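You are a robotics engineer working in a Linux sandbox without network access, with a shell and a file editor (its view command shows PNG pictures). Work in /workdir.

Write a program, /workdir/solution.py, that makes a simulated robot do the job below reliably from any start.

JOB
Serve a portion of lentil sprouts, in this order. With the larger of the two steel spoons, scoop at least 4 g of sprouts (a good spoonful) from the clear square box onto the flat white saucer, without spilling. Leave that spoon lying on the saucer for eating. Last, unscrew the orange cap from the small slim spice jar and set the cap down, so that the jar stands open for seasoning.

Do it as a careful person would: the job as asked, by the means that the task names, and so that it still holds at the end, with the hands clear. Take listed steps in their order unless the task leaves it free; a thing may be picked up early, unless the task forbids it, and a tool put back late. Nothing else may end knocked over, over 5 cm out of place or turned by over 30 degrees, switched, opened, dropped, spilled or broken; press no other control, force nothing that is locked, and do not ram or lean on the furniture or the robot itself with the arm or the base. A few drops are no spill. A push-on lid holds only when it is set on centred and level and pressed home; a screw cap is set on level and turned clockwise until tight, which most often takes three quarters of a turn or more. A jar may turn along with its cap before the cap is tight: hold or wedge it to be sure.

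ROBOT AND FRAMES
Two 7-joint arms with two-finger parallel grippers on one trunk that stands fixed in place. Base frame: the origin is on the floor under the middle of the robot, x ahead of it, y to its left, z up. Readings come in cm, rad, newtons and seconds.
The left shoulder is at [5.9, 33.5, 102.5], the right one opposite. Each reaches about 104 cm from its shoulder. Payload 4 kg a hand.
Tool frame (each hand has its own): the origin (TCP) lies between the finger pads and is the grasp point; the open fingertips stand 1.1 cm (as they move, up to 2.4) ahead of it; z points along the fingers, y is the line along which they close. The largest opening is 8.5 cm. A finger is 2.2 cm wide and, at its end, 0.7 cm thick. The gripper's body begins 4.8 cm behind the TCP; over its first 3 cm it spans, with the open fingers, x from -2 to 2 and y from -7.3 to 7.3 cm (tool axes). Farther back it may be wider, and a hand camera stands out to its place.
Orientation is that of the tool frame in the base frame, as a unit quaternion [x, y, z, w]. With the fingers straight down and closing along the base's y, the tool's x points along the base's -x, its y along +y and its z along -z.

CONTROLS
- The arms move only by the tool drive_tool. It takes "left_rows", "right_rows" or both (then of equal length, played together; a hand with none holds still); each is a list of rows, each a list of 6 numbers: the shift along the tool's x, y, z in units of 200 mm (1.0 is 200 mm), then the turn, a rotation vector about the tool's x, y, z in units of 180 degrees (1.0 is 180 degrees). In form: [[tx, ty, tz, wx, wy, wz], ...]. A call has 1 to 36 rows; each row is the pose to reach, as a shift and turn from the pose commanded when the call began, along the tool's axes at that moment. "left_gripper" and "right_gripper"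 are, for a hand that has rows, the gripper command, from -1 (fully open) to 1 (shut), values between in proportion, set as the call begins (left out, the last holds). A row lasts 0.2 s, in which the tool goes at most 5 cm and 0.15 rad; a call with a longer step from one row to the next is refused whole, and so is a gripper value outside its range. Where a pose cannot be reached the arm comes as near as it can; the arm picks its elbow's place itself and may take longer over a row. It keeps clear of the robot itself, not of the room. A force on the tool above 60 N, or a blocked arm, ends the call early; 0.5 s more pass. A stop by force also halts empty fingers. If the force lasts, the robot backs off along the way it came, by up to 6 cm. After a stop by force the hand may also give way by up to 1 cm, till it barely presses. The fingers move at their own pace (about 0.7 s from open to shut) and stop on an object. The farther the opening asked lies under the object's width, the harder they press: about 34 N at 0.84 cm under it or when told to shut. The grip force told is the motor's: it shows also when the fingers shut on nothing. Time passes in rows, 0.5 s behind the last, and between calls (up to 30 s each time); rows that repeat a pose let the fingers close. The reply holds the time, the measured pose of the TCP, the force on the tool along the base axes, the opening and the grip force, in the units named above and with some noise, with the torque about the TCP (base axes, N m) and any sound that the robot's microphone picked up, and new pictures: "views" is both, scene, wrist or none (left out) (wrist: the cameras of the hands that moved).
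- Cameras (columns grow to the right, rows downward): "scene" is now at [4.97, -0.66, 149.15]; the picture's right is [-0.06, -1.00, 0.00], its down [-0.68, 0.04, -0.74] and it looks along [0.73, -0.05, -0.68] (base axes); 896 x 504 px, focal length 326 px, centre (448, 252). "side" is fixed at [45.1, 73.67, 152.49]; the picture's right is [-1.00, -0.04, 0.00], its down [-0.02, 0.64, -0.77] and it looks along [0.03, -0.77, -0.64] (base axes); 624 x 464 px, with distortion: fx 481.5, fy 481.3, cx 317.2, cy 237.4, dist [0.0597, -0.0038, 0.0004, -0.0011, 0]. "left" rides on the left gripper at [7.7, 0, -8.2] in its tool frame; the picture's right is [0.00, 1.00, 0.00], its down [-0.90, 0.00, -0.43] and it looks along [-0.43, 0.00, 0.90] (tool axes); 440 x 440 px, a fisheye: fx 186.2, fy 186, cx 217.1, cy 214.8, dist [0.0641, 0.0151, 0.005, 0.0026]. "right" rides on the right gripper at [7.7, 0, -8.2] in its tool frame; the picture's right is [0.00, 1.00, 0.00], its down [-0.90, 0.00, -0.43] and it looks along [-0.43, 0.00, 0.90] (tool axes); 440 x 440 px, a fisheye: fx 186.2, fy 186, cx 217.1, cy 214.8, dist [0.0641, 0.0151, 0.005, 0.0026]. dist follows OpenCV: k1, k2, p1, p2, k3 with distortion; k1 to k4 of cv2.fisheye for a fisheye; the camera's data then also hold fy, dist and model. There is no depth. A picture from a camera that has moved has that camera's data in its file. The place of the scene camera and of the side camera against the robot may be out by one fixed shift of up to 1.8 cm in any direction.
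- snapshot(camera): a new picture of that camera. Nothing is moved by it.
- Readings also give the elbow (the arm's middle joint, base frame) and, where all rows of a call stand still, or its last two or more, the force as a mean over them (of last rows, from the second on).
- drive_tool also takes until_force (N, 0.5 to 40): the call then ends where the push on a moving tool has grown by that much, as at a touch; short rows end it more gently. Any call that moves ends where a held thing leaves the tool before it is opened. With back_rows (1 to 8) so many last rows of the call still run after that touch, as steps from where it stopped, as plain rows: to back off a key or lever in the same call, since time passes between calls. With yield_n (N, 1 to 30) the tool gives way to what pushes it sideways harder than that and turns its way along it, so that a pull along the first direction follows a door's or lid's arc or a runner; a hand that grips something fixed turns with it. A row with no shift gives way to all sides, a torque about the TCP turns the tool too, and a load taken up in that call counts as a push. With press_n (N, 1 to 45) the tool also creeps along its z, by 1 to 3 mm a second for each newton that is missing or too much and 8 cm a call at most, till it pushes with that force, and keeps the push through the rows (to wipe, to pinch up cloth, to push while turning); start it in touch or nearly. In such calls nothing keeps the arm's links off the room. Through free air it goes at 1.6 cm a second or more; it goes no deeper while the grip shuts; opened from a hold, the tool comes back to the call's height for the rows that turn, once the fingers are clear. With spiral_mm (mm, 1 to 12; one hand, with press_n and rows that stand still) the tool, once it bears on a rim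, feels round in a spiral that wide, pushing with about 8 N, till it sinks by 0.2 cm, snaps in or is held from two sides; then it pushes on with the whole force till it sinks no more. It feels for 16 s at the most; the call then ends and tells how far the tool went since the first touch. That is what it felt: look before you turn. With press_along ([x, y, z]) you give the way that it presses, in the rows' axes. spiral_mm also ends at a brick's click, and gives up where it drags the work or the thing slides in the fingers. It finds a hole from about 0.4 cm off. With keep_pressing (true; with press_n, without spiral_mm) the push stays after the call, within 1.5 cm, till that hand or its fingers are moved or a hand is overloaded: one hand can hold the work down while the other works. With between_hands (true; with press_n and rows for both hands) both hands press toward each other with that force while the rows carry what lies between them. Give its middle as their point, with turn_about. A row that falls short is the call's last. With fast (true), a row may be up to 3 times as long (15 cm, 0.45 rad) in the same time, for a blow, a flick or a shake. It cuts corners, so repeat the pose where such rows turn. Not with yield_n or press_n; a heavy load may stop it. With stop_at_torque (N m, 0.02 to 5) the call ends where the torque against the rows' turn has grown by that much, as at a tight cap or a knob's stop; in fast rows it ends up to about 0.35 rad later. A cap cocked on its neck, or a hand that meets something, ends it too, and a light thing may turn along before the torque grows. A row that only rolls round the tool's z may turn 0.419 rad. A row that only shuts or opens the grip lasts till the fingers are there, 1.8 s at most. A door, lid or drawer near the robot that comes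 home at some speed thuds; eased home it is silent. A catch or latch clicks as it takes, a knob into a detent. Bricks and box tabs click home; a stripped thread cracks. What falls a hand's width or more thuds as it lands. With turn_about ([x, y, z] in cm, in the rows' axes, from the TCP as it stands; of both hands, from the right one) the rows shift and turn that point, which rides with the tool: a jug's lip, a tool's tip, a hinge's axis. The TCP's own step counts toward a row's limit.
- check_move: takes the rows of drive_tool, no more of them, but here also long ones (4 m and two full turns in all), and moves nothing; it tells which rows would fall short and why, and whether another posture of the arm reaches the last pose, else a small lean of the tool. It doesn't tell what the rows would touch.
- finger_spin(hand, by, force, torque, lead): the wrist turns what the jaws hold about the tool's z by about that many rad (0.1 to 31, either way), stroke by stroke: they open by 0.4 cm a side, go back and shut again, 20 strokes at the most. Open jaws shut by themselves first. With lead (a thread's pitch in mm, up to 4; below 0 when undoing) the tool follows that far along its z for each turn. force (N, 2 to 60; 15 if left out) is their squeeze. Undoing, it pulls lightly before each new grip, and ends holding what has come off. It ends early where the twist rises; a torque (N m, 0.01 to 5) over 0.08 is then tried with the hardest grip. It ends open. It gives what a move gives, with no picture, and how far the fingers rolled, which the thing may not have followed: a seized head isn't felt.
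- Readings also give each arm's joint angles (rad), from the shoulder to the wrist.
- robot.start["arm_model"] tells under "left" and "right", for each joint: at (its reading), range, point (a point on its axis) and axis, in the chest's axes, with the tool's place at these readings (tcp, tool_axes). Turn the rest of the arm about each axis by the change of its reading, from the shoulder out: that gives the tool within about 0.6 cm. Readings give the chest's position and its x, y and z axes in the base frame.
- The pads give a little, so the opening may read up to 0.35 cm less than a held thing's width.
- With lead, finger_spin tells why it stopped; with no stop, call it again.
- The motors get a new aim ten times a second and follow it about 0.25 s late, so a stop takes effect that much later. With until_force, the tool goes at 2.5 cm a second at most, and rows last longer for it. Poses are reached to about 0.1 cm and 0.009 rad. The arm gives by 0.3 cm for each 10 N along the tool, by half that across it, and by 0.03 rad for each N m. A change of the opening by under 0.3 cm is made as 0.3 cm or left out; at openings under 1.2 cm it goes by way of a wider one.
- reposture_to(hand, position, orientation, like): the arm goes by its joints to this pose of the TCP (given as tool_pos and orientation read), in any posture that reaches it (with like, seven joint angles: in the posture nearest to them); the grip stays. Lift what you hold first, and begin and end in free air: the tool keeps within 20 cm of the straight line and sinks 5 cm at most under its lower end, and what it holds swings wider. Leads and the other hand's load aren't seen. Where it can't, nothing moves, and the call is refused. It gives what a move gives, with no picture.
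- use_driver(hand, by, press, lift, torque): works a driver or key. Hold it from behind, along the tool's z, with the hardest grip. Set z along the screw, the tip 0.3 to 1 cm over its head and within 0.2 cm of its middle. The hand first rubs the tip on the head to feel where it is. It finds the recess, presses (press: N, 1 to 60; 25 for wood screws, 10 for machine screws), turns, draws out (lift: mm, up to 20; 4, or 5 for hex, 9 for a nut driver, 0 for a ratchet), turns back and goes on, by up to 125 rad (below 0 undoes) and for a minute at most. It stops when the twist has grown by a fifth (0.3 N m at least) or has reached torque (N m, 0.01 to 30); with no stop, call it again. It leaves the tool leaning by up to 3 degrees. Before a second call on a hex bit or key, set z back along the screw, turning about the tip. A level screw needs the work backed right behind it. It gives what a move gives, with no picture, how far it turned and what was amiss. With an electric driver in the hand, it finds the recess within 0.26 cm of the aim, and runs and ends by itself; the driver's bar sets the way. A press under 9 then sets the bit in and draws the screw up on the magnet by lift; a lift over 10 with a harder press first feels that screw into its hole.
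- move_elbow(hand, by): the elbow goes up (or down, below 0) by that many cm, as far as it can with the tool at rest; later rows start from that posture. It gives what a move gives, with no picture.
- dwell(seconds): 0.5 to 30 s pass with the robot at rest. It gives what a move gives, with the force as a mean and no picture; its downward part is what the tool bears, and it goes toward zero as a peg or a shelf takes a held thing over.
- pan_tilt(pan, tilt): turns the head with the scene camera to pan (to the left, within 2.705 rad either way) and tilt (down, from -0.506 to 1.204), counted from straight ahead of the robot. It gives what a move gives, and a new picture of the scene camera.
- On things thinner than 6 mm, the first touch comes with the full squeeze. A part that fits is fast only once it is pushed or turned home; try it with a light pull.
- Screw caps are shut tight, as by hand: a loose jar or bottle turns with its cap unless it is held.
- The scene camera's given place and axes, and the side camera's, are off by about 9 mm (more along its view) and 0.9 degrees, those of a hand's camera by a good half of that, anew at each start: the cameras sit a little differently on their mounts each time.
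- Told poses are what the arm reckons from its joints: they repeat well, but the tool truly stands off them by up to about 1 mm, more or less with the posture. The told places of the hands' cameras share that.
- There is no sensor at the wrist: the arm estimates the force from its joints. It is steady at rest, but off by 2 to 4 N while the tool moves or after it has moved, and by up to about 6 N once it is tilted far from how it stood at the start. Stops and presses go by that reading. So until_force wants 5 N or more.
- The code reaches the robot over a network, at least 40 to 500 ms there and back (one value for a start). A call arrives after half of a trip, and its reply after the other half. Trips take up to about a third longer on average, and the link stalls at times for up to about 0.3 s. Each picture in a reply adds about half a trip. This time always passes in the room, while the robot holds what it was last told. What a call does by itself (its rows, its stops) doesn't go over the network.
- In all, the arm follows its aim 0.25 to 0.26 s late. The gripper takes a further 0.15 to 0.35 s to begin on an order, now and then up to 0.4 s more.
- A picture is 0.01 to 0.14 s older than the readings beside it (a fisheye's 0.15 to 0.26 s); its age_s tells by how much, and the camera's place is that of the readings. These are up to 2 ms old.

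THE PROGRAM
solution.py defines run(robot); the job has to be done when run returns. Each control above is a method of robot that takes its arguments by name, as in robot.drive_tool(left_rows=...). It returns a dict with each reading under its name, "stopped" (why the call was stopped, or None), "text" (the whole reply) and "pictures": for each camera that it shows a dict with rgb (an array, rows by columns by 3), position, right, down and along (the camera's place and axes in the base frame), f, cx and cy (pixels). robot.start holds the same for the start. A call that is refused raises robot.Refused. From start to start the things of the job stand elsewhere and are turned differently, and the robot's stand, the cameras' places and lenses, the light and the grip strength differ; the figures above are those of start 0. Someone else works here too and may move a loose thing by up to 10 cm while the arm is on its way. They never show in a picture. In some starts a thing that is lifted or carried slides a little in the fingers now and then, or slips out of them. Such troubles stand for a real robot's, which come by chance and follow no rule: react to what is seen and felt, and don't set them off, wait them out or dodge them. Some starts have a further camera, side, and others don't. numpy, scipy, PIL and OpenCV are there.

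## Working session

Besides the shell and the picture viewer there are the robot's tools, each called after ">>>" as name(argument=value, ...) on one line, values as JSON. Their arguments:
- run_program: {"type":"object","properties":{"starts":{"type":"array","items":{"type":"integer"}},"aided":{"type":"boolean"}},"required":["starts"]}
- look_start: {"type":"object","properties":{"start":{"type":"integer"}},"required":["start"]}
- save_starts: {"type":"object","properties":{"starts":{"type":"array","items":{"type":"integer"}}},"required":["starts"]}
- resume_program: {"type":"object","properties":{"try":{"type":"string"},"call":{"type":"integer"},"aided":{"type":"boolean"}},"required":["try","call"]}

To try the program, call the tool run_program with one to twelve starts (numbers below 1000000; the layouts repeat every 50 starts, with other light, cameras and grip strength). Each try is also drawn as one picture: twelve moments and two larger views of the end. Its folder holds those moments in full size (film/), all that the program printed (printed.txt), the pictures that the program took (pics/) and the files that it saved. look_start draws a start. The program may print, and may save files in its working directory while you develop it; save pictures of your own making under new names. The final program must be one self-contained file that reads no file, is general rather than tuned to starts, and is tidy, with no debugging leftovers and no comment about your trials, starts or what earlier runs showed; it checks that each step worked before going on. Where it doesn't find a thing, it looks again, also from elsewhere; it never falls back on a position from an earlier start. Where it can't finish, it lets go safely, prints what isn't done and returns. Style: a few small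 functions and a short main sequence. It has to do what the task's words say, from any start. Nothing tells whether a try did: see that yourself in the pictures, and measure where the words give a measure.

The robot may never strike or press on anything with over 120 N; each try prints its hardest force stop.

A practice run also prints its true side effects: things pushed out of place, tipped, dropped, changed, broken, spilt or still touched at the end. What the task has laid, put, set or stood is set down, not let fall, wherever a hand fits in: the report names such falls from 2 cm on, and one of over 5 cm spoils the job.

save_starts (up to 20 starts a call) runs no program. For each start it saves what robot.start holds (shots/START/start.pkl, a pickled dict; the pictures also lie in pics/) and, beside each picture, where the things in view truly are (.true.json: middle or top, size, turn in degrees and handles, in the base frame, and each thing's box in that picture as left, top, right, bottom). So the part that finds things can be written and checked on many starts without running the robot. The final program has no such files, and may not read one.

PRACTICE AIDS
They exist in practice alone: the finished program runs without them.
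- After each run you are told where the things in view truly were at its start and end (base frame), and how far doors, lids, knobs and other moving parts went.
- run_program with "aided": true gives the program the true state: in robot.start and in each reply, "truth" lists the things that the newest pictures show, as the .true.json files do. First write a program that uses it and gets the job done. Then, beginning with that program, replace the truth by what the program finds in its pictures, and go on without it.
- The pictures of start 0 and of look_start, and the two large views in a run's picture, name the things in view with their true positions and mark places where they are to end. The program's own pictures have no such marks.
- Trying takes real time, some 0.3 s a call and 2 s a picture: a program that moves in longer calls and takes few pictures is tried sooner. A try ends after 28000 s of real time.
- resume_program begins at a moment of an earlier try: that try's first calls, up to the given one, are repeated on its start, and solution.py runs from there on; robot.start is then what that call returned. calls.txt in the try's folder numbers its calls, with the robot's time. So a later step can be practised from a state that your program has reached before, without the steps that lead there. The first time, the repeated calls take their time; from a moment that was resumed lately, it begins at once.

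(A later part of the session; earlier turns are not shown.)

View /tmp/a.png

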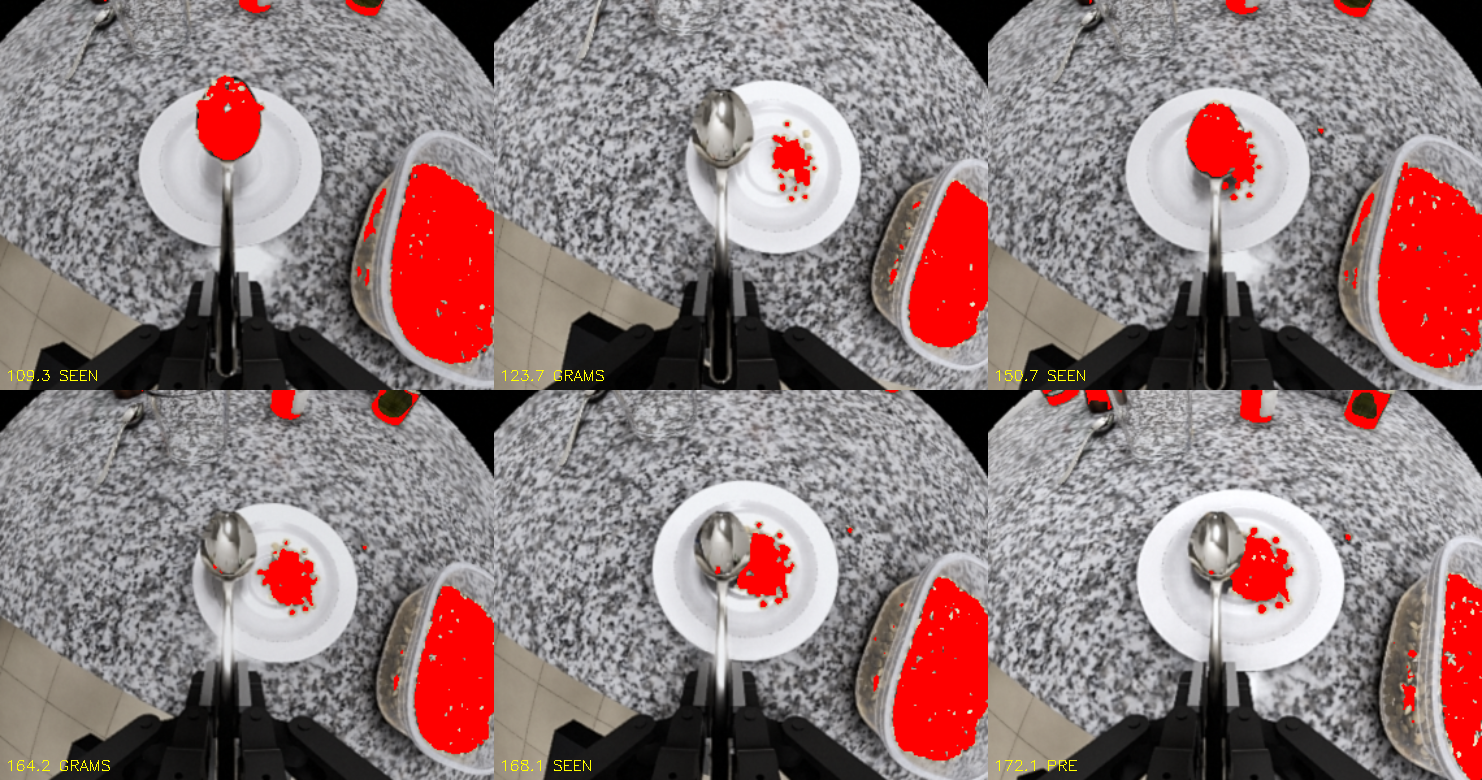

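```bash
cd /workdir && ls && wc -l src/*.py && cat src/a_head.py src/d_arm.py
```

```text
dev
ls_truth.py
pics
runs
shots
solution.py
src
start0
   77 src/a_head.py
  110 src/b_view.py
  190 src/c_find.py
  193 src/d_arm.py
  116 src/e_room.py
  312 src/f_spoon.py
  157 src/g_jar.py
   26 src/h_main.py
 1181 total
"""Serve lentil sprouts on the saucer, leave the spoon there and open the spice jar.

Lengths are in cm, angles in rad, places in the robot's base frame.
"""
import itertools
from collections import namedtuple

import cv2
import numpy as np
from scipy.ndimage import distance_transform_edt, map_coordinates
from scipy.optimize import least_squares
from scipy.spatial import KDTree
from scipy.spatial.transform import Rotation

TOP = 90.0                                   # height of the counter
WORK_MIDDLE, WORK_REACH = (60, 0), (32, 58)  # the part of it that is searched
CELL = 0.2                                   # and the size of a cell in its maps
BOX_RIM = 6.7                                # height of the sprout box
UP = np.array([0.0, 0.0, 1.0])
deg = np.radians


class Trouble(Exception):
    """A step has not worked."""


class Pose(namedtuple('Pose', 'place axes')):
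    """A frame: its origin, and its axes as columns."""

    def moved(self, by):
        return Pose(self.place + by, self.axes)

    def __matmul__(self, inner):
        return Pose(self.place + self.axes @ inner.place, self.axes @ inner.axes)

    def inverse(self):
        return Pose(-self.axes.T @ self.place, self.axes.T)

    def carry(self, points):
        return self.place + points @ self.axes.T

    @property
    def heading(self):
        return np.arctan2(self.axes[1, 0], self.axes[0, 0])


def unit(heading):
    return np.array([np.cos(heading), np.sin(heading), 0.0])


def at(place, height):
    """The point that lies `height` over the counter at `place`."""
    return np.array([place[0], place[1], TOP + height])


def apart(a, b):
    return np.hypot(a[0] - b[0], a[1] - b[1])


def wrap(angle):
    return (angle + np.pi) % (2 * np.pi) - np.pi


def turned(heading, pitch=0.0, roll=0.0):
    """Axes of a thing that points along heading, nose down by pitch, right side down by roll."""
    return Rotation.from_euler('ZYX', [heading, pitch, roll]).as_matrix()


def hand(heading, lean=0.0):
    """Tool axes with the camera on the side of heading and the fingers leaning that way from straight down."""
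    return turned(heading, -lean, np.pi)


def ring(radius, count=48):
    return radius * np.array([unit(a) for a in np.arange(count) * 2 * np.pi / count])


# ---------------------------------------------------------------- arms

def hand_points(opening):
    """Points that fill the hand and wrist, in the tool frame."""
    blocks = [(-1.1, 1.1, opening / 2 + 1.2, -1, 2.3), (-1.8, 1.8, opening / 2 + 3.2, -4, -2.5),
              (-2, 2, 6 + 0.15 * opening, -9, -5.5), (-5.4, 9.8, 3, -14, -8.5),
              (-4, 7.7, 4.6, -19, -13), (-4.2, 4.2, 4.2, -36, -19)]
    return np.array([point for back, front, side, rear, tip in blocks for point in itertools.product(
        *[np.linspace(a, b, int((b - a) / 2.5) + 2) for a, b in ((back, front), (-side, side), (rear, tip))])])


class Arm:
    """One arm. Its aim is kept as place, tilt and heading, so that turns never wind the wrist past its stop."""

    def __init__(self, robot, side):
        self.robot, self.side = robot, side
        self.sign = 1 if side == 'left' else -1
        self.shoulder = np.array([5.9, 33.5 * self.sign, 102.5])
        self.mount, self.stone = np.zeros(6), None
        self.least_width = 0.0              # below this opening, what the hand holds is gone
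        self.rest = None                    # where what it holds can be let go, and how high to carry it there
        self.parked_joints = None
        measured = self.read(robot.start)
        self.aim = self.numbers(measured, self.outward(measured.place) - self.sign * self.joints[6])

    def read(self, reply):
        self.width, self.joints = reply[self.side + '_grip_width'], list(reply[self.side + '_joint angles'])
        return Pose(np.array(reply[self.side + '_tool_pos'], float),
                    Rotation.from_quat(reply[self.side + '_orientation']).as_matrix())

    def outward(self, place):
        return np.arctan2(place[1] - self.shoulder[1], place[0] - self.shoulder[0])

    @staticmethod
    def numbers(pose, near_heading):
        fingers = pose.axes[:, 2]
        tilt = np.cross(fingers, UP) / np.sinc(np.arccos(np.clip(-fingers[2], -1, 1)) / np.pi)
        heading = Pose(pose.place, Rotation.from_rotvec(-tilt).as_matrix() @ pose.axes).heading
        return np.r_[pose.place, tilt[:2], near_heading + wrap(heading - near_heading)]

    @staticmethod
    def pose_of(numbers):
        return Pose(numbers[:3], Rotation.from_rotvec([*numbers[3:5], 0]).as_matrix() @ hand(numbers[5]))

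    @property
    def pose(self):
        return self.pose_of(self.aim)

    def route(self, poses, step, turn):
        aims = [self.aim]
        for pose in poses:
            change = self.numbers(pose, self.outward(pose.place)) - aims[-1]
            swing = np.linalg.norm(change[3:5]) + abs(change[5])
            count = int(max(np.linalg.norm(change[:3]) / step, swing / turn)) + 1
            aims += list(aims[-1] + np.arange(1, count + 1)[:, None] / count * change)
        return aims[1:]

    def rows(self, aims):
        back, rows = self.pose.inverse(), [np.zeros(6)]
        for aim in aims:
            step = back @ self.pose_of(aim)
            turn = Rotation.from_matrix(step.axes).as_rotvec() / np.pi
            if np.linalg.norm(turn - rows[-1][3:]) > 1:          # past a half turn: go on the same way round
                turn *= 1 - 2 / np.linalg.norm(turn)
            rows.append(np.r_[step.place / 20, turn])
        return {self.side + '_rows': [row.tolist() for row in rows[1:]]}

    def at_ease(self, pose):
        """Whether, with the elbow up, a pose lies within the arm's reach and the wrist's stops."""
        fingers = pose.axes[:, 2]
        wrist = pose.place - 31 * fingers - self.shoulder
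        span = np.linalg.norm(wrist)
        if not 30 < span < 72.3:
            return False
        side = np.cross(UP, wrist) / np.hypot(*wrist[:2])
        along = (42 ** 2 - 31.4 ** 2 + span ** 2) / (2 * span)
        elbow = (along * wrist + np.sqrt(42 ** 2 - along ** 2) * np.cross(wrist, side)) / span
        forearm = (wrist - elbow) / 31.4
        hinge = np.cross(fingers, forearm)
        roll = np.arctan2(hinge @ pose.axes[:, 0], hinge @ pose.axes[:, 1])
        return np.arccos(forearm @ fingers) < 2.0 and abs(roll) < 2.9

    def reaches(self, poses):
        """Whether the robot finds that the arm can pass through the poses from where it is."""
        try:
            return 'fall short' not in self.robot.check_move(**self.rows(self.route(poses, 40, 1.2)))['text']
        except self.robot.Refused:
            return False

    def settle(self, near_heading):
        """Let the hand come to rest, and take where it is as its aim."""
        self.aim = self.numbers(self.read(self.robot.dwell(seconds=0.5)), near_heading)

    def drive(self, aims, **extra):
        """One call through the aims. If the robot breaks it off, the hand goes on from where it has got to."""
        for _ in range(4):
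            try:
                return self.robot.drive_tool(**self.rows(aims), **extra)
            except self.robot.Refused:
                self.settle((self.aim[5] + aims[-1][5]) / 2)
                aims = aims[np.linalg.norm((aims - self.aim) * [1, 1, 1, 15, 15, 15], axis=1).argmin():]
        raise Trouble(f'the robot refuses to move the {self.side} hand')

    def go(self, *poses, step=4.0, turn=0.14, opening=None, touch=None, at_once=36, exact=True):
        """Move through the poses. With `touch` (N) the move may end early at a touch; returns whether it did."""
        aims = self.route(poses, step, turn)
        aims.append(aims[-1])
        extra = {} if touch is None else {'until_force': touch}
        if opening is not None:
            extra[self.side + '_gripper'] = 1 - 2 * opening / 8.5
        for first in range(0, len(aims), at_once):
            part = aims[first:first + at_once]
            reply = self.drive(part, **extra)
            measured, stopped = self.read(reply), reply['stopped']
            short = np.linalg.norm(measured.place - part[-1][:3]) > 1.0 or 'out of reach' in reply['text']
            self.aim = self.numbers(measured, (self.aim[5] + part[-1][5]) / 2) if stopped or short else part[-1]
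            if self.width < self.least_width:
                self.least_width = 0.0
                raise Trouble(f'the {self.side} hand has lost what it held')
            if stopped and touch is not None:
                return True
            if stopped or (short and exact):
                raise Trouble(f'the {self.side} hand was stopped: {stopped or "out of reach"}')
        return False

    def shift(self, by, **how):
        return self.go(self.pose.moved(by), **how)

    def grip(self, least, most):
        """Shut the fingers, and make sure that something of the right width is between them."""
        self.go(self.pose, self.pose, opening=0.0)
        if not least < self.width < most:
            raise Trouble(f'the {self.side} hand has shut to {self.width} cm')
        self.least_width = self.width - 0.5 if self.width < 2 else self.width - 0.25

    def release(self, gap=1.7):
        self.least_width, self.rest = 0.0, None
        self.go(self.pose, self.pose, opening=min(self.width + gap, 8.5))

    def set_at(self, goal, carry_height):
        """Carry what the hand holds to a goal, and lower it until it stands."""
        if np.allclose(self.numbers(goal, self.aim[5]), self.aim, atol=0.1):
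            return
        self.rise(goal.place[2] - TOP + carry_height)
        self.go(goal.moved(carry_height * UP), step=2.0, turn=0.1, exact=False)
        if carry_height > 3:
            self.go(goal.moved(3 * UP), step=2.0, exact=False)
        for _ in range(4):
            self.go(goal.moved(-0.8 * UP), step=0.35, touch=6, exact=False)
            if self.aim[2] < goal.place[2] + 1.0:
                break

    def put_down(self):
        """Set what the hand holds at its resting place, and let go."""
        self.set_at(*self.rest)
        self.release()
        self.shift(4 * UP, step=1.5, exact=False)

    def rise(self, height):
        if self.aim[2] < TOP + height - 0.1:
            self.shift((TOP + height - self.aim[2]) * UP, step=2.5, exact=False)

    def park(self):
        """Take the hand out of the way, and unwind the arm if it has got into another posture."""
        parked = Pose(at((30, 50 * self.sign), 24), hand(-0.9 * self.sign))
        self.rise(16)
        self.go(parked, exact=False)
        self.parked_joints = self.parked_joints or self.joints
        if np.abs(np.subtract(self.joints, self.parked_joints)).max() > np.pi / 2:
            self.robot.reposture_to(hand=self.side, position=parked.place.tolist(), like=self.parked_joints,
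                                    orientation=Rotation.from_matrix(parked.axes).as_quat().tolist())
            self.settle(parked.heading)

    def let_go(self):
        """Put down whatever the hand still holds, and take it out of the way."""
        self.settle(self.aim[5])
        self.least_width = 0.0
        if self.rest is not None and self.width > 0.15:
            self.put_down()
        else:
            self.release()
        self.park()

    def view(self):
        return View(self.robot.snapshot(camera=self.side)['pictures'][self.side], self.mount, self.stone)

    def confirm(self, what, place):
        """Make sure that the hand's camera shows something orange where a thing has been put."""
        view = self.view()
        if not np.nanmean(view.sample(view.warm, place + ring(0.8, 8))) > 0.3:
            raise Trouble(f'the {what} is not seen where it was put')
```

```bash
cd /workdir && cat src/f_spoon.py
```

```text
# ---------------------------------------------------------------- the spoon

SPOON_LINE = np.outer(np.linspace(-16, 3, 20), [1, 0, 0]) + UP
SPOON_OPENING = 2.8
PINCH = np.array([-0.9, 0, 1.7])    # where the pads hold the handle, in the tool frame
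SAUCER_SWINGS = (-30, -20, -40, -10, -50, 0, -65, 15)       # degrees between the spoon and the arm's way outward
PORTION = 4.5                       # grams, with a margin over the 4 that are asked for
GRAMS_PER_CM2 = 0.5                 # of sprouts that lie thinly spread; a heap weighs more


class NoGrasp(Trouble):
    """The fingers can't get round the spoon where it lies."""


def spoon_grasp(back, lean):
    """A tool pose in the spoon's frame, with the fingertips astride the handle and just off the counter."""
    axes = hand(0.0, lean)
    return Pose(np.array([-back, 0, 0.85]) - axes[:, 2] * (2.3 - (1.1 * abs(axes[2, 0]) - 0.77) / axes[2, 2]), axes)


def spoon_press(back, lean, heading):
    """A tool pose in the spoon's frame with the fingertips' lowest part under the middle of the handle."""
    axes = hand(heading, lean)
    return Pose([-back, 0, 0.1] - axes @ [-1.1 * np.sign(lean), 0, 2.3], axes)


WORKING_GRASPS = [spoon_grasp(back, lean) for back in (10.0, 9.0) for lean in (0.5, 0.6, 0.42)]
MOVING_GRASPS = [spoon_grasp(back, lean) for lean in (0.25, 0.0, 0.5, -0.25, 0.7) for back in (8.5, 10.5, 7.0, 12.0)]
LEANING_GRASPS = [spoon_grasp(back, lean) for back in (10.0, 11.0, 12.0, 13.0) for lean in (0.5, 0.35, 0.2)]
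PRESSES = [spoon_press(back, lean, heading) for back in (8.5, 11.0, 6.5) for lean in (0.0, -0.25, -0.5, 0.25)
           for heading in deg(range(0, 360, 30))]


def grasp_stages(grasp):
    return [grasp.moved(height * UP) for height in (9, 2.5, 0)]


def can_grasp(kitchen, spoon, grasp):
    tool = spoon @ grasp
    points = tool.carry(hand_points(SPOON_OPENING))
    return (kitchen.right.at_ease(tool) and kitchen.right.at_ease(tool.moved(9 * UP))
            and points[:, 2].min() > TOP - 0.3 and kitchen.room(points) > 0)


def handier_places(kitchen):
    """Free places at which the spoon could be taken up for work, the nearest and most open first."""
    arm, spoon = kitchen.right, kitchen.where[SPOON]
    ground, found = kitchen.free_ground(spoon.carry(SPOON_LINE), 3), []
    for bowl in grid((58, -24), (12, 20), 4.0, 0.0).reshape(-1, 3):
        for swing in deg([0, 25, -25, 50, -50, 70, -70]):
            place = Pose(bowl, turned(arm.outward(bowl) + swing))
            line = place.carry(SPOON_LINE)
            space = min(ground(line).min(), kitchen.room(line) - 5)
            if space > 0.5 and can_grasp(kitchen, place, WORKING_GRASPS[0]):
                way = apart(line[10], spoon.carry(SPOON_LINE)[10])
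                found.append((0.15 * way + abs(swing) - min(space, 4), len(found), place))
    return [place for _, _, place in sorted(found)]


def plan_spoon_grasp(kitchen):
    """A grasp to work with; failing that, another grasp and a place to move the spoon to first."""
    arm, spoon = kitchen.right, kitchen.where[SPOON]
    for grasp in WORKING_GRASPS:
        if can_grasp(kitchen, spoon, grasp) and arm.reaches([spoon @ stage for stage in grasp_stages(grasp)]):
            return grasp_stages(grasp)[:2], (grasp, None)
    places = handier_places(kitchen)
    for grasp in (grasp for grasp in MOVING_GRASPS if can_grasp(kitchen, spoon, grasp)):
        over = grasp_stages(grasp)[0]
        for place in itertools.islice((place for place in places if can_grasp(kitchen, place, grasp)), 2):
            if arm.reaches([spoon @ over, spoon @ grasp, spoon @ over, place @ over, place @ grasp]):
                return grasp_stages(grasp)[:2], (grasp, place)
    raise NoGrasp('the hand finds no way to take the spoon')


def plan_drag(kitchen):
    """Where the shut fingertips can press on the handle, and a shift that brings the spoon into the open."""
    arm, spoon, points = kitchen.right, kitchen.where[SPOON], hand_points(-1.0)
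    line = spoon.carry(SPOON_LINE)
    ground = kitchen.free_ground(line, 3)
    away = max(ring(6.0, 24), key=lambda by: min(kitchen.room(line + by), 2 * ground(line + by).min() + 2)
               + 2 * any(can_grasp(kitchen, spoon.moved(by), grasp) for grasp in MOVING_GRASPS))

    def merit(press):
        """Room for the hand, and a camera that stands on the open side."""
        tool = spoon @ press.moved(UP)
        return min(kitchen.room(tool.carry(points)), 1.0) + 0.05 * tool.axes[:, 0] @ away
    for press in sorted(PRESSES, key=merit, reverse=True):
        tools = [spoon @ stage for stage in grasp_stages(press)] + [(spoon @ press).moved(away)]
        if merit(press) > -1 and all(map(arm.at_ease, tools)) and arm.reaches(tools):
            return grasp_stages(press)[:2], (press, away)
    raise Trouble('the hand finds no way to the spoon')


def press_handle(arm, tool):
    """Press the shut fingertips lightly on the handle, which lays it level."""
    arm.go(tool.moved(2.5 * UP), tool.moved(2.5 * UP), opening=0.0)
    arm.go(tool.moved(0.45 * UP), step=0.3, touch=7)


def drag_spoon(kitchen):
    arm = kitchen.right
    press, away = kitchen.approach(arm, SPOON, lambda: plan_drag(kitchen), 0.0)
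    press_handle(arm, kitchen.where[SPOON] @ press)
    arm.shift(away, step=0.8)
    arm.rise(11)
    kitchen.where[SPOON] = kitchen.where[SPOON].moved(away)


def reach_leaning_spoon(kitchen):
    """Bring the fingers astride the handle where it sticks out of the box."""
    arm = kitchen.right
    for grasp in LEANING_GRASPS:
        over, near, tool = (kitchen.where[SPOON] @ stage for stage in grasp_stages(grasp))
        if kitchen.room(tool.carry(hand_points(1.0))) > 0 and arm.reaches([over, tool]):
            arm.go(over, near, step=3.0, opening=SPOON_OPENING)
            arm.go(tool, step=0.4, touch=6)
            return None
    raise Trouble('the hand finds no way to the spoon in the box')


def reach_spoon(kitchen):
    """Bring the fingers astride the handle; returns a place if the spoon has to be moved there first."""
    arm = kitchen.right
    if kitchen.where[SPOON].place[2] > TOP + 0.5:
        return reach_leaning_spoon(kitchen)
    grasp, place = kitchen.approach(arm, SPOON, lambda: plan_spoon_grasp(kitchen), SPOON_OPENING)
    tool = kitchen.where[SPOON] @ grasp
    press_handle(arm, tool)
    arm.go(tool.moved(2 * UP))
    arm.go(arm.pose, arm.pose, opening=SPOON_OPENING)
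    arm.go(tool, step=0.7)
    return place


def carry_height(kitchen, grasp, goal):
    """How high the spoon has to be carried on its way to a goal."""
    arm = kitchen.right
    points = np.vstack([hand_points(1.0), grasp.inverse().carry(SPOON_LINE)])
    tools = [arm.pose_of(aim).moved(3 * UP) for aim in arm.route([goal], 2.0, 0.15)]
    return 3 if all(kitchen.room(tool.carry(points)) > 2.5 for tool in tools) else 9


def take_spoon(kitchen):
    """Pick the spoon up for work; returns how far the fingers lean toward its bowl."""
    arm = kitchen.right
    for _ in range(5):
        try:
            place = reach_spoon(kitchen)
        except NoGrasp:
            drag_spoon(kitchen)
            continue
        grasp = kitchen.where[SPOON].inverse() @ arm.pose
        arm.grip(0.65, 1.5)
        if place is None:
            arm.rest = arm.pose, 12
            arm.shift((TOP + 9 - kitchen.where[SPOON].place[2]) * UP, step=2.0)
            return np.arcsin(grasp.axes[0, 2])
        arm.rest = place @ grasp, carry_height(kitchen, grasp, place @ grasp)
        arm.put_down()
        arm.rise(11)
        kitchen.where[SPOON] = place
    raise Trouble('the spoon cannot be brought to lie handily')


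def held_spoon(arm, lean):
    """The tool's pose in the frame of the spoon that it holds. The handle tapers, so the opening tells where."""
    along, axes = 1.6 - 11.7 * arm.width, hand(0.0, lean)
    return Pose([along, 0, handle_height(along)] - axes @ PINCH, axes)


def seen_spoon(arm, lean, tint):
    """The same, with the lean that the hand's camera shows: the spoon may dip in the fingers."""
    view = arm.view()
    image, (points, normals) = tint(view), spoon_outline(view.place)

    def match(grasp):
        spoon = arm.pose @ grasp.inverse()
        return np.nansum(contrast(view, image, spoon.carry(points), normals @ spoon.axes.T, 0.35))
    return max((held_spoon(arm, lean + dip) for dip in np.arange(-0.16, 0.5, 0.02)), key=match)


def bowl_path(grasp, heading, steps):
    """Tool poses that put the bowl at (ahead, left, height) from a middle, with a pitch and roll in degrees."""
    return [Pose(turned(heading) @ step[:3], turned(heading, *deg(step[3:]))) @ grasp for step in np.array(steps)]


def plan_bowl_path(kitchen, shape, grasp, options):
    """The first of some (swing, steps) that the arm can go through at a thing, as tool poses in its frame."""
    arm, thing = kitchen.right, kitchen.where[shape]
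    points = np.vstack([hand_points(arm.width), grasp.inverse().carry(SPOON_LINE)])
    for strict in (True, False):
        for swing, steps in options:
            path = bowl_path(grasp, arm.outward(thing.place) + deg(swing), steps)
            tools = [thing @ pose for pose in path]
            swept = np.vstack([tool.carry(points) for tool in tools])
            clear = kitchen.room(swept, shape) > 0.7 and swept[:, 2].min() > TOP
            if clear and strict == all(map(arm.at_ease, tools)) and arm.reaches(tools):
                return path
    raise Trouble(f'the spoon cannot be worked at the {shape.name}')


def scoop(kitchen, grasp):
    """Slide the bowl into the sprouts, bring it up full, and rock it so that loose ones fall back."""
    def steps(pitch):
        return [(0, 0, 10, 10, 0), (-3.5, 0, 8.5, pitch, 0), (-3.5, 0, 4.8, pitch, 0), (0, 0, 2.3, min(pitch, 38), 0),
                (3, 0, 2, 26, 0), (3, 0, 4, 14, 0), (2, 0, 7.5, 0, 0),
                (2, 0, 7.5, 3, 12), (2, 0, 7.5, 3, -12), (2, 0, 10.3, -10, 0)]

    def plan():
        path = plan_bowl_path(kitchen, BOX, grasp, [(swing, steps(pitch)) for pitch in (42, 36, 30)
                                                    for swing in (0, -20, 20, -40, 40, -60)])
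        return path[:3], path[3:]
    stroke = kitchen.approach(kitchen.right, BOX, plan)
    kitchen.right.go(*[kitchen.where[BOX] @ pose for pose in stroke], step=0.6, turn=0.05, at_once=6)


def bowl_is_full(arm, grasp):
    view, spoon = arm.view(), arm.pose @ grasp.inverse()
    inside = np.vstack([ring(size, 16) * [1.5, 1, 0] for size in (0.4, 0.8, 1.2)]) + 1.4 * UP
    return np.nanmean(view.sample(view.warm, spoon.carry(inside)) > 0.27) > 0.3


def turn_over(kitchen):
    """Pass the spoon to the left hand, which takes it from its other side and lays it down."""
    giver, taker, grasp, axes = kitchen.right, kitchen.left, spoon_grasp(7.0, 0.5), hand(0.0, 0.5)
    place = next((place for place in handier_places(kitchen) if taker.at_ease(place @ grasp.moved(18 * UP))), None)
    if place is None:
        raise Trouble('there is no place to turn the spoon over at')
    giving = Pose(at((52, -20), 18), turned(0.0, roll=deg(90))) @ Pose(-axes @ PINCH, axes)
    taking = Pose(at((55.5, -20), 18), turned(0.0, roll=-deg(90))) @ Pose(-axes @ (0.6 * PINCH), axes)
    giver.rise(19)
    giver.go(giving, step=2.0, turn=0.1)
    back = -6 * taking.axes[:, 2]
    taker.go(taking.moved(2 * back + 6 * UP), taking.moved(back), opening=SPOON_OPENING)
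    taker.go(taking, step=1.0)
    taker.grip(0.55, 1.5)
    taker.rest = place @ grasp, 12
    giver.release()
    giver.shift(-8 * giving.axes[:, 2], step=1.5)
    giver.park()
    taker.put_down()
    kitchen.where[SPOON] = place


def fill_spoon(kitchen, lean):
    """Scoop until the bowl is seen to be full. One that stays empty is upside down."""
    arm = kitchen.right
    for _ in range(2):
        scoop(kitchen, held_spoon(arm, lean))
        if bowl_is_full(arm, held_spoon(arm, lean)):
            return
    turn_over(kitchen)
    raise Trouble('the spoon was upside down, and has to be taken up again')


def path_at_saucer(kitchen, lean, tint, steps):
    """Take the bowl through the first two steps; returns tool poses for the rest, to suit how the spoon sits then."""
    def plan(grasp):
        return plan_bowl_path(kitchen, SAUCER, grasp, [(swing, steps) for swing in SAUCER_SWINGS])
    arm = kitchen.right
    kitchen.approach(arm, SAUCER, lambda: (plan(held_spoon(arm, lean))[:2], None))
    return [kitchen.where[SAUCER] @ pose for pose in plan(seen_spoon(arm, lean, tint))[2:]]


def covered(kitchen, left, by):
    """How many cm2 of the saucer are covered, within 4 cm of a place to the hand's left of its middle."""
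    view = kitchen.right.view()
    middle = kitchen.where[SAUCER].place + left * unit(kitchen.right.pose.heading + np.pi / 2)
    points = grid(middle, (4, 4), 0.1, 0.9)
    points = points[np.linalg.norm((points - middle)[..., :2], axis=2) < 4]
    return np.sum(view.sample(by(view).astype(np.float32), points) > 0.5) * 0.1 ** 2


def pour(kitchen, lean):
    """Tip the bowl out just over the saucer, and see how much lies there then."""
    steps = [(0, 0, 10.3, -10, 0), (0, 0, 5.3, -6, 0), (0, 0.7, 3.6, 0, 0), (-0.7, 0.9, 3.3, 22, 42),
             (-1, 1.1, 3.5, 30, 55), (-1, 1.5, 3.9, 35, 70), (-1, 2, 5, 35, 70), (1.5, 4.5, 6, 5, 0)]
    arm, path = kitchen.right, path_at_saucer(kitchen, lean, full_spoon, steps)
    arm.go(*path[:2], step=1.0, turn=0.07)
    arm.go(*path[2:-1], step=0.5, turn=0.04)
    arm.go(path[-1], step=1.5, turn=0.1)
    kitchen.served = GRAMS_PER_CM2 * covered(kitchen, -1.0, lambda view: view.warm > 0.27)
    arm.rise(14)


def lay_spoon(kitchen, lean):
    """Rest the bowl beside the sprouts and the handle on the rim, with the fingertips just outside it."""
    arm = kitchen.right
    ahead = np.clip(-held_spoon(arm, lean).carry(PINCH)[0] - 8.4, -0.3, 1.5)
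    steps = [(ahead, 1.9, height, 2.7, 0) for height in (7, 5, 2.5, 0.75)]
    near, down = path_at_saucer(kitchen, lean, empty_spoon, steps)
    arm.go(near, step=1.0, turn=0.07)
    arm.go(down, step=0.3, touch=6)
    arm.release(1.4)
    arm.shift(4 * UP, step=1.0, exact=False)
    arm.shift(6 * UP, exact=False)
    if covered(kitchen, 1.9, lambda view: (view.warm < 0.27) & (view.pale < 0.85)) < 4:
        raise Trouble('the spoon is not seen on the saucer')


def serve(kitchen):
    """Put a portion on the saucer and lay the spoon beside it."""
    kitchen.survey([BOX, SAUCER, JAR, SPOON])
    lean = take_spoon(kitchen)
    for spoonful in itertools.count():
        if kitchen.served >= PORTION:
            break
        if spoonful == 4:
            raise Trouble('too few sprouts reach the saucer')
        fill_spoon(kitchen, lean)
        pour(kitchen, lean)
    lay_spoon(kitchen, lean)
```

```bash
cd /workdir && cat src/b_view.py src/c_find.py
```

```text
# ---------------------------------------------------------------- pictures

class View:
    """A picture with its camera.

    `mount` is a correction (shift, turn) in the camera's own axes, `stone` the counter's colour in that camera.
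    """

    def __init__(self, picture, mount=np.zeros(6), stone=None):
        self.picture = picture
        self.place, self.axes = camera_pose(picture, mount)
        self.rgb = np.asarray(picture['rgb'], np.float32)
        smooth = cv2.GaussianBlur(self.rgb, (0, 0), 3)
        self.clear = np.ones(self.rgb.shape[:2], np.float32)
        if stone is None:
            stone = np.nanmedian(self.sample(smooth, grid((64, 0), (22, 45), 1.0, 0.0)), axis=(0, 1))
        self.stone = stone
        lit = ((smooth / stone).max(2) > 0.3).astype(np.uint8)
        self.clear = cv2.erode(lit, np.ones((5, 5))).astype(np.float32)      # not the black fingers or the lens's rim
        colour = cv2.GaussianBlur(self.rgb, (0, 0), 0.8) / stone
        red, green, blue = np.log(colour + 0.08).transpose(2, 0, 1)
        self.light = colour.mean(2)                  # 1 is the counter's brightness
        self.pale = colour.min(2)
        self.warm = (red + green) / 2 - blue         # 0 is the counter's tint
        self.red = red - green

    def project(self, points):
        lens = self.picture
        x, y, z = np.moveaxis((points - self.place) @ self.axes.T, -1, 0)
        if lens.get('model') == 'fisheye':
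            across = np.hypot(x, y) + 1e-9
            angle = np.arctan2(across, z)
            scale = angle * np.polyval([*lens['dist'][::-1], 1], angle ** 2) / across
        else:
            scale = 1 / np.maximum(z, 1e-3)
        return lens['f'] * x * scale + lens['cx'], lens.get('fy', lens['f']) * y * scale + lens['cy']

    def sample(self, image, points):
        """The image's values at points in the room; nan where the camera can't see them."""
        if image.ndim == 3:
            return np.stack([self.sample(image[..., k], points) for k in range(3)], -1)
        u, v = self.project(points)
        seen = map_coordinates(self.clear, [v, u], order=0) > 0
        return np.where(seen, map_coordinates(image, [v, u], order=1), np.nan)


class Views(list):
    """Several views taken as one, in which a point has the mean of the values that they give it."""

    @property
    def place(self):
        return self[0].place

    def sample(self, images, points):
        values = np.ma.masked_invalid([view.sample(image, points) for view, image in zip(self, images)])
        return values.mean(0).filled(np.nan)


def camera_pose(picture, mount):
    axes = np.array([picture['right'], picture['down'], picture['along']], float)
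    return picture['position'] + mount[:3] @ axes, Rotation.from_rotvec(mount[3:]).as_matrix() @ axes


def grid(middle, reach, step, height):
    """A level grid of points, indexed by x and then y."""
    x, y = (middle[k] + step * np.arange(-int(reach[k] / step), int(reach[k] / step) + 1) for k in (0, 1))
    return np.stack(np.broadcast_arrays(x[:, None], y[None, :], TOP + height), -1)


def stone_matches(one, other, middle, step=0.125, half=14, search=20):
    """Pairs of places where two views put the same patch of the counter's pattern."""
    points = grid(middle, (24, 24), step, 0.0)
    a, b = (view.sample(view.light, points).astype(np.float32) for view in (one, other))
    wide = half + search
    for i, j in itertools.product(range(wide, len(a) - wide, 2 * half), repeat=2):
        patch = a[i - half:i + half + 1, j - half:j + half + 1]
        area = b[i - wide:i + wide + 1, j - wide:j + wide + 1]
        if np.isnan(patch).any() or np.isnan(area).mean() > 0.2 or patch.std() < 0.06:
            continue
        fit = cv2.matchTemplate(np.nan_to_num(area, nan=1.0), patch, cv2.TM_CCOEFF_NORMED)
        m, n = np.unravel_index(fit.argmax(), fit.shape)
        if fit[m, n] > 0.6 and 0 < min(m, n) and max(m, n) < 2 * search:
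            peak = [0.5 * (lo - hi) / (lo - 2 * mid + hi) for lo, mid, hi in (fit[m - 1:m + 2, n], fit[m, n - 1:n + 2])]
            yield points[i, j], points[i, j] + step * np.array([m - search + peak[0], n - search + peak[1], 0])


def calibrate(pictures, middle):
    """How a hand camera truly sits: the mount with which its pictures of the counter agree."""
    def on_counter(picture, rays, mount):
        place, axes = camera_pose(picture, mount)
        rays = rays @ axes
        return (place + rays * (TOP - place[2]) / rays[:, 2:])[:, :2]

    mount = np.zeros(6)
    for _ in range(2):
        pairs = []
        for one, other in itertools.combinations([View(picture, mount) for picture in pictures], 2):
            found = np.reshape(list(stone_matches(one, other, middle)), (-1, 2, 3))
            pairs.append([(view.picture, (found[:, k] - view.place) @ view.axes.T)
                          for k, view in enumerate((one, other))])

        def misfit(guess):
            gaps = [(on_counter(*a, guess) - on_counter(*b, guess)).ravel() for a, b in pairs]
            return np.concatenate(gaps + [guess * [0.1, 0.1, 0.1, 6, 6, 6]])
        result = least_squares(misfit, mount, loss='soft_l1', f_scale=0.2, x_scale=[1, 1, 1, 0.02, 0.02, 0.02])
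        result = least_squares(misfit, result.x, loss='cauchy', f_scale=0.05, x_scale=[1, 1, 1, 0.02, 0.02, 0.02])
        mount = result.x
    return mount, int((np.abs(result.fun) < 0.1).sum() // 2)


# ---------------------------------------------------------------- finding things

def handle_height(along):
    return np.interp(along, [-16, -9.2, -4.5], [0.3, 0.9, 1.6])


def spoon_outline(eye):
    """Edge points and outward normals of the large spoon; its origin lies under the middle of the bowl."""
    around = ring(1.0, 28)[np.r_[11:-1:-1, 27:16:-1]]
    along = np.linspace(-15.2, -4.0, 12)
    half = np.interp(along, [-16, -11.5, -6.5], [0.6, 0.55, 0.35])
    left, outward = np.c_[along, half, handle_height(along)], around * [1.95, 2.95, 0]
    end, bowl = [[-15.95, 0, 0.3]], around * [2.95, 1.95, 0] + 1.3 * UP
    outward /= np.linalg.norm(outward, axis=1, keepdims=True)
    return (np.vstack([end, left, bowl, left[::-1] * [1, -1, 1], end]),
            np.vstack([[-1, 0, 0], [[0, 1, 0]] * 12, outward, [[0, -1, 0]] * 12, [-1, 0, 0]]))


def drum_outline(radius, low, high):
    """The outline of an upright cylinder as an eye sees it."""
    def outline(eye):
        normals = ring(1.0)
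        return radius * normals + np.where(normals @ eye > radius, low, high)[:, None] * UP, normals
    return outline


def steel(view):
    """Steel mirrors the warm tint of the room, or glints in narrow streaks; a broad glare is none of it."""
    broad = cv2.morphologyEx(view.light, cv2.MORPH_OPEN, cv2.getStructuringElement(cv2.MORPH_ELLIPSE, (17, 17)))
    glint = np.clip((view.light - np.maximum(broad, 1) - 0.4) / 0.25, 0, 1.5)
    return np.minimum(np.maximum(view.warm / 0.1, -0.5) + glint, 1.2) * (cv2.dilate(broad, np.ones((9, 9))) < 1.45)


def sprouts(view):
    return np.clip((view.warm - 0.08) / 0.2, 0, 1)


def steel_on_sprouts(views):
    return [steel(view) - 1.7 * np.clip((view.warm - 0.2) / 0.1, 0, 1) for view in views]


def china(view):
    return np.clip((view.pale - 1) / 0.4, 0, 1)


def full_spoon(view):
    """Steel and sprouts together, against the saucer."""
    return np.clip(view.warm / 0.1, -0.5, 1) - china(view)


def empty_spoon(view):
    """Steel alone, against the saucer and the sprouts on it."""
    return full_spoon(view) - 1.7 * np.clip((view.warm - 0.2) / 0.1, 0, 1)


def orange(view):
    """Strong on the cap's top and on the spice, strongest on the cap's ribbed side."""
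    hue = np.minimum(view.red, view.warm - view.red / 2)
    return np.clip((hue - 0.05) / 0.25, 0, 1) + np.clip((hue - 0.5) / 0.6, 0, 0.5)


# How a thing looks: its outline, the tint in which it stands out, the height of its outline, how far
# to each side of the edge the tint is compared at first and at last, its headings, the least rating.
Shape = namedtuple('Shape', 'name outline tint height gap fine_gap headings need')
SPOON = Shape('spoon', spoon_outline, steel, 1.0, 0.55, 0.25, tuple(deg(range(0, 360, 5))), 0.4)
BOX = Shape('sprout box', drum_outline(8.3, 2.0, 3.0), sprouts, 2.5, 1.8, 0.9, (0.0,), 0.4)
SAUCER = Shape('saucer', drum_outline(7.5, 1.8, 1.8), china, 1.8, 1.0, 0.3, (0.0,), 0.4)
JAR = Shape('spice jar', drum_outline(1.95, 8.5, 10.3), orange, 9.4, 0.7, 0.15, (0.0,), 0.35)


def contrast(view, tint, points, normals, gap):
    """By how much the tint is stronger just inside each edge point than just outside it."""
    return view.sample(tint, points - gap * normals) - view.sample(tint, points + gap * normals)


def rating(contrasts):
    """How well an outline is borne out, judged by its weaker stretches."""
    if np.isnan(contrasts).mean() > 0.45:
        return 0.0
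    stretches = [np.nanmean(part) for part in np.array_split(contrasts, 8) if not np.isnan(part).all()]
    return float(np.mean(sorted(stretches)[:5]))


def fit(view, shape, guess, freedom=None):
    """The pose near a guess that suits the picture best, and its rating.

    `freedom` bounds the search: three shifts and three turns in the thing's own axes.
    """
    if freedom is None:
        freedom = [1.2 * shape.gap, 1.2 * shape.gap, 0, 0, 0, 0.1 * (len(shape.headings) > 1)]
    tint, pose = shape.tint(view), guess
    points, normals = shape.outline(guess.inverse().carry(view.place))
    pivot = points.mean(0)
    steps = np.array(list(itertools.product(*[np.linspace(-s, s, 5) if s else [0] for s in freedom])))
    for k in range(6):
        shifts, turns = steps[:, :3] / 2 ** k, Rotation.from_rotvec(steps[:, 3:] / 2 ** k).as_matrix()
        places, axes = pose.carry(shifts + pivot - turns @ pivot), pose.axes @ turns
        turning = axes.transpose(0, 2, 1)
        gap = max(shape.gap / 1.5 ** k, shape.fine_gap)
        best = np.nansum(contrast(view, tint, places[:, None] + points @ turning, normals @ turning, gap), 1).argmax()
        pose = Pose(places[best], axes[best])
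    gap = (shape.gap + shape.fine_gap) / 2
    return pose, rating(contrast(view, tint, pose.carry(points), normals @ pose.axes.T, gap))


def likely_poses(view, shape, middle, reach, count=6):
    """Poses at which every quarter of the shape's outline roughly matches a top view of the picture."""
    step = shape.gap / 2
    points, normals = shape.outline(np.zeros(3))
    size = int(np.linalg.norm(points[:, :2], axis=1).max() / step) + 5
    places = grid(middle, np.add(reach, size * step), step, shape.height)
    top_view = cv2.GaussianBlur(np.nan_to_num(view.sample(shape.tint(view), places)), (0, 0), 0.7)
    matches = []
    for heading in shape.headings:
        quarters = []
        for part in np.array_split(np.arange(len(points)), 4):
            kernel = np.zeros((2 * size + 1, 2 * size + 1), np.float32)
            for sign in (1, -1):
                cells = np.rint((points - sign * shape.gap * normals)[part] @ turned(heading).T / step).astype(int)
                np.add.at(kernel, (cells[:, 0] + size, cells[:, 1] + size), sign / len(part))
            quarters.append(cv2.filter2D(top_view, -1, kernel)[size:-size, size:-size])
        matches.append(np.sort(quarters, 0)[:3].mean(0))
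    best, which, places = np.max(matches, 0), np.argmax(matches, 0), places[size:-size, size:-size]
    for _ in range(count):
        cell = np.unravel_index(best.argmax(), best.shape)
        yield Pose(at(places[cell], 0), turned(shape.headings[which[cell]]))
        best[np.linalg.norm(places - places[cell], axis=2) < 2.0] = -np.inf


def find(views, shape, middle, reach):
    """The pose of a thing on the counter within reach of a place that the views bear out best; or None."""
    by_view = [[fit(view, shape, guess) for guess in likely_poses(view, shape, middle, reach)] for view in views]

    def support(found):
        near = [[rated for pose, rated in fits if apart(pose.place, found[0].place) < 2] for fits in by_view]
        return found[1] ** 3 + sum(max(ratings, default=0) ** 3 for ratings in near)
    sound = [found for fits in by_view for found in fits if found[1] >= shape.need]
    return max(sound, key=support)[0] if sound else None


def find_leaning(views, box):
    """The pose of a spoon that leans in the box, with its bowl in the sprouts and its handle on the rim; or None."""
    views, shape = Views(views), SPOON._replace(tint=steel_on_sprouts)
    tint, (points, normals) = shape.tint(views), shape.outline(views.place)
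    asides, tried = np.arange(-7, 7.1, 0.5), []
    crossings = np.c_[-np.sqrt(9.3 ** 2 - asides ** 2), asides, np.full_like(asides, BOX_RIM)]
    for heading, back, bowl_height in itertools.product(deg(range(0, 360, 5)), (5.5, 7, 9, 11), (3.2, 1.6)):
        axes = turned(heading, np.arcsin((BOX_RIM - 0.9 - bowl_height) / back))
        places = box.place + crossings @ turned(heading).T + axes @ [back, 0, -0.9]
        sums = np.nansum(contrast(views, tint, places[:, None] + points @ axes.T, normals @ axes.T, 0.6), 1)
        tried.append((sums.max(), len(tried), Pose(places[sums.argmax()], axes)))
    pose, _ = fit(views, shape, max(tried)[2], [1.2, 0.6, 0.8, 0, 0.08, 0.06])
    return pose if np.nanmean(contrast(views, tint, pose.carry(points), normals @ pose.axes.T, 0.6)) > 0.45 else None


def bare_counter(views):
    """A map of where the counter is bare, which is where the views agree on its pattern."""
    points = grid(WORK_MIDDLE, WORK_REACH, CELL, 0.0)
    tops = [view.sample(view.light, points).astype(np.float32) for view in views]
    tops = [top - cv2.GaussianBlur(np.nan_to_num(top, nan=1.0), (0, 0), 4) for top in tops]
    agreeing = seeing = 0
    for a, b in itertools.combinations(tops, 2):
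        first, second = (cv2.GaussianBlur(top * top, (0, 0), 3) for top in (a, b))
        both = np.max([cv2.GaussianBlur(a * np.roll(b, slip, (0, 1)), (0, 0), 3)
                       for slip in itertools.product((-1, 0, 1), repeat=2)], axis=0)
        agreeing += both > 0.6 * np.sqrt(first * second) + 0.0005
        seeing += np.isfinite(both)
    return cv2.medianBlur((agreeing >= np.clip(seeing, 1, 3)).astype(np.uint8), 7) > 0


def patches(views, tint, height, size):
    """A map of the patches, no smaller than a size, in which most views show a tint at a height."""
    points, cells = grid(WORK_MIDDLE, WORK_REACH, CELL, height), int(size / CELL)
    votes = sum(np.nan_to_num(np.sign(view.sample(tint(view), points) - 0.5)) for view in views)
    smooth = cv2.medianBlur((votes > 0).astype(np.uint8), cells // 2 | 1)
    return cv2.morphologyEx(smooth, cv2.MORPH_OPEN, np.ones((cells | 1, cells | 1))) > 0


def around(places, radius):
    """A map of what lies within a radius of some places."""
    points = grid(WORK_MIDDLE, WORK_REACH, CELL, 0.0)
    return np.any([np.linalg.norm((points - place)[..., :2], axis=2) < radius for place in places], axis=0)


def distance_to(marked):
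    """A function that tells how far places are from what is marked in a map."""
    distance, corner = distance_transform_edt(~marked) * CELL, np.subtract(WORK_MIDDLE, WORK_REACH)
    return lambda places: map_coordinates(distance, ((places[:, :2] - corner) / CELL).T, order=0, mode='nearest')
```

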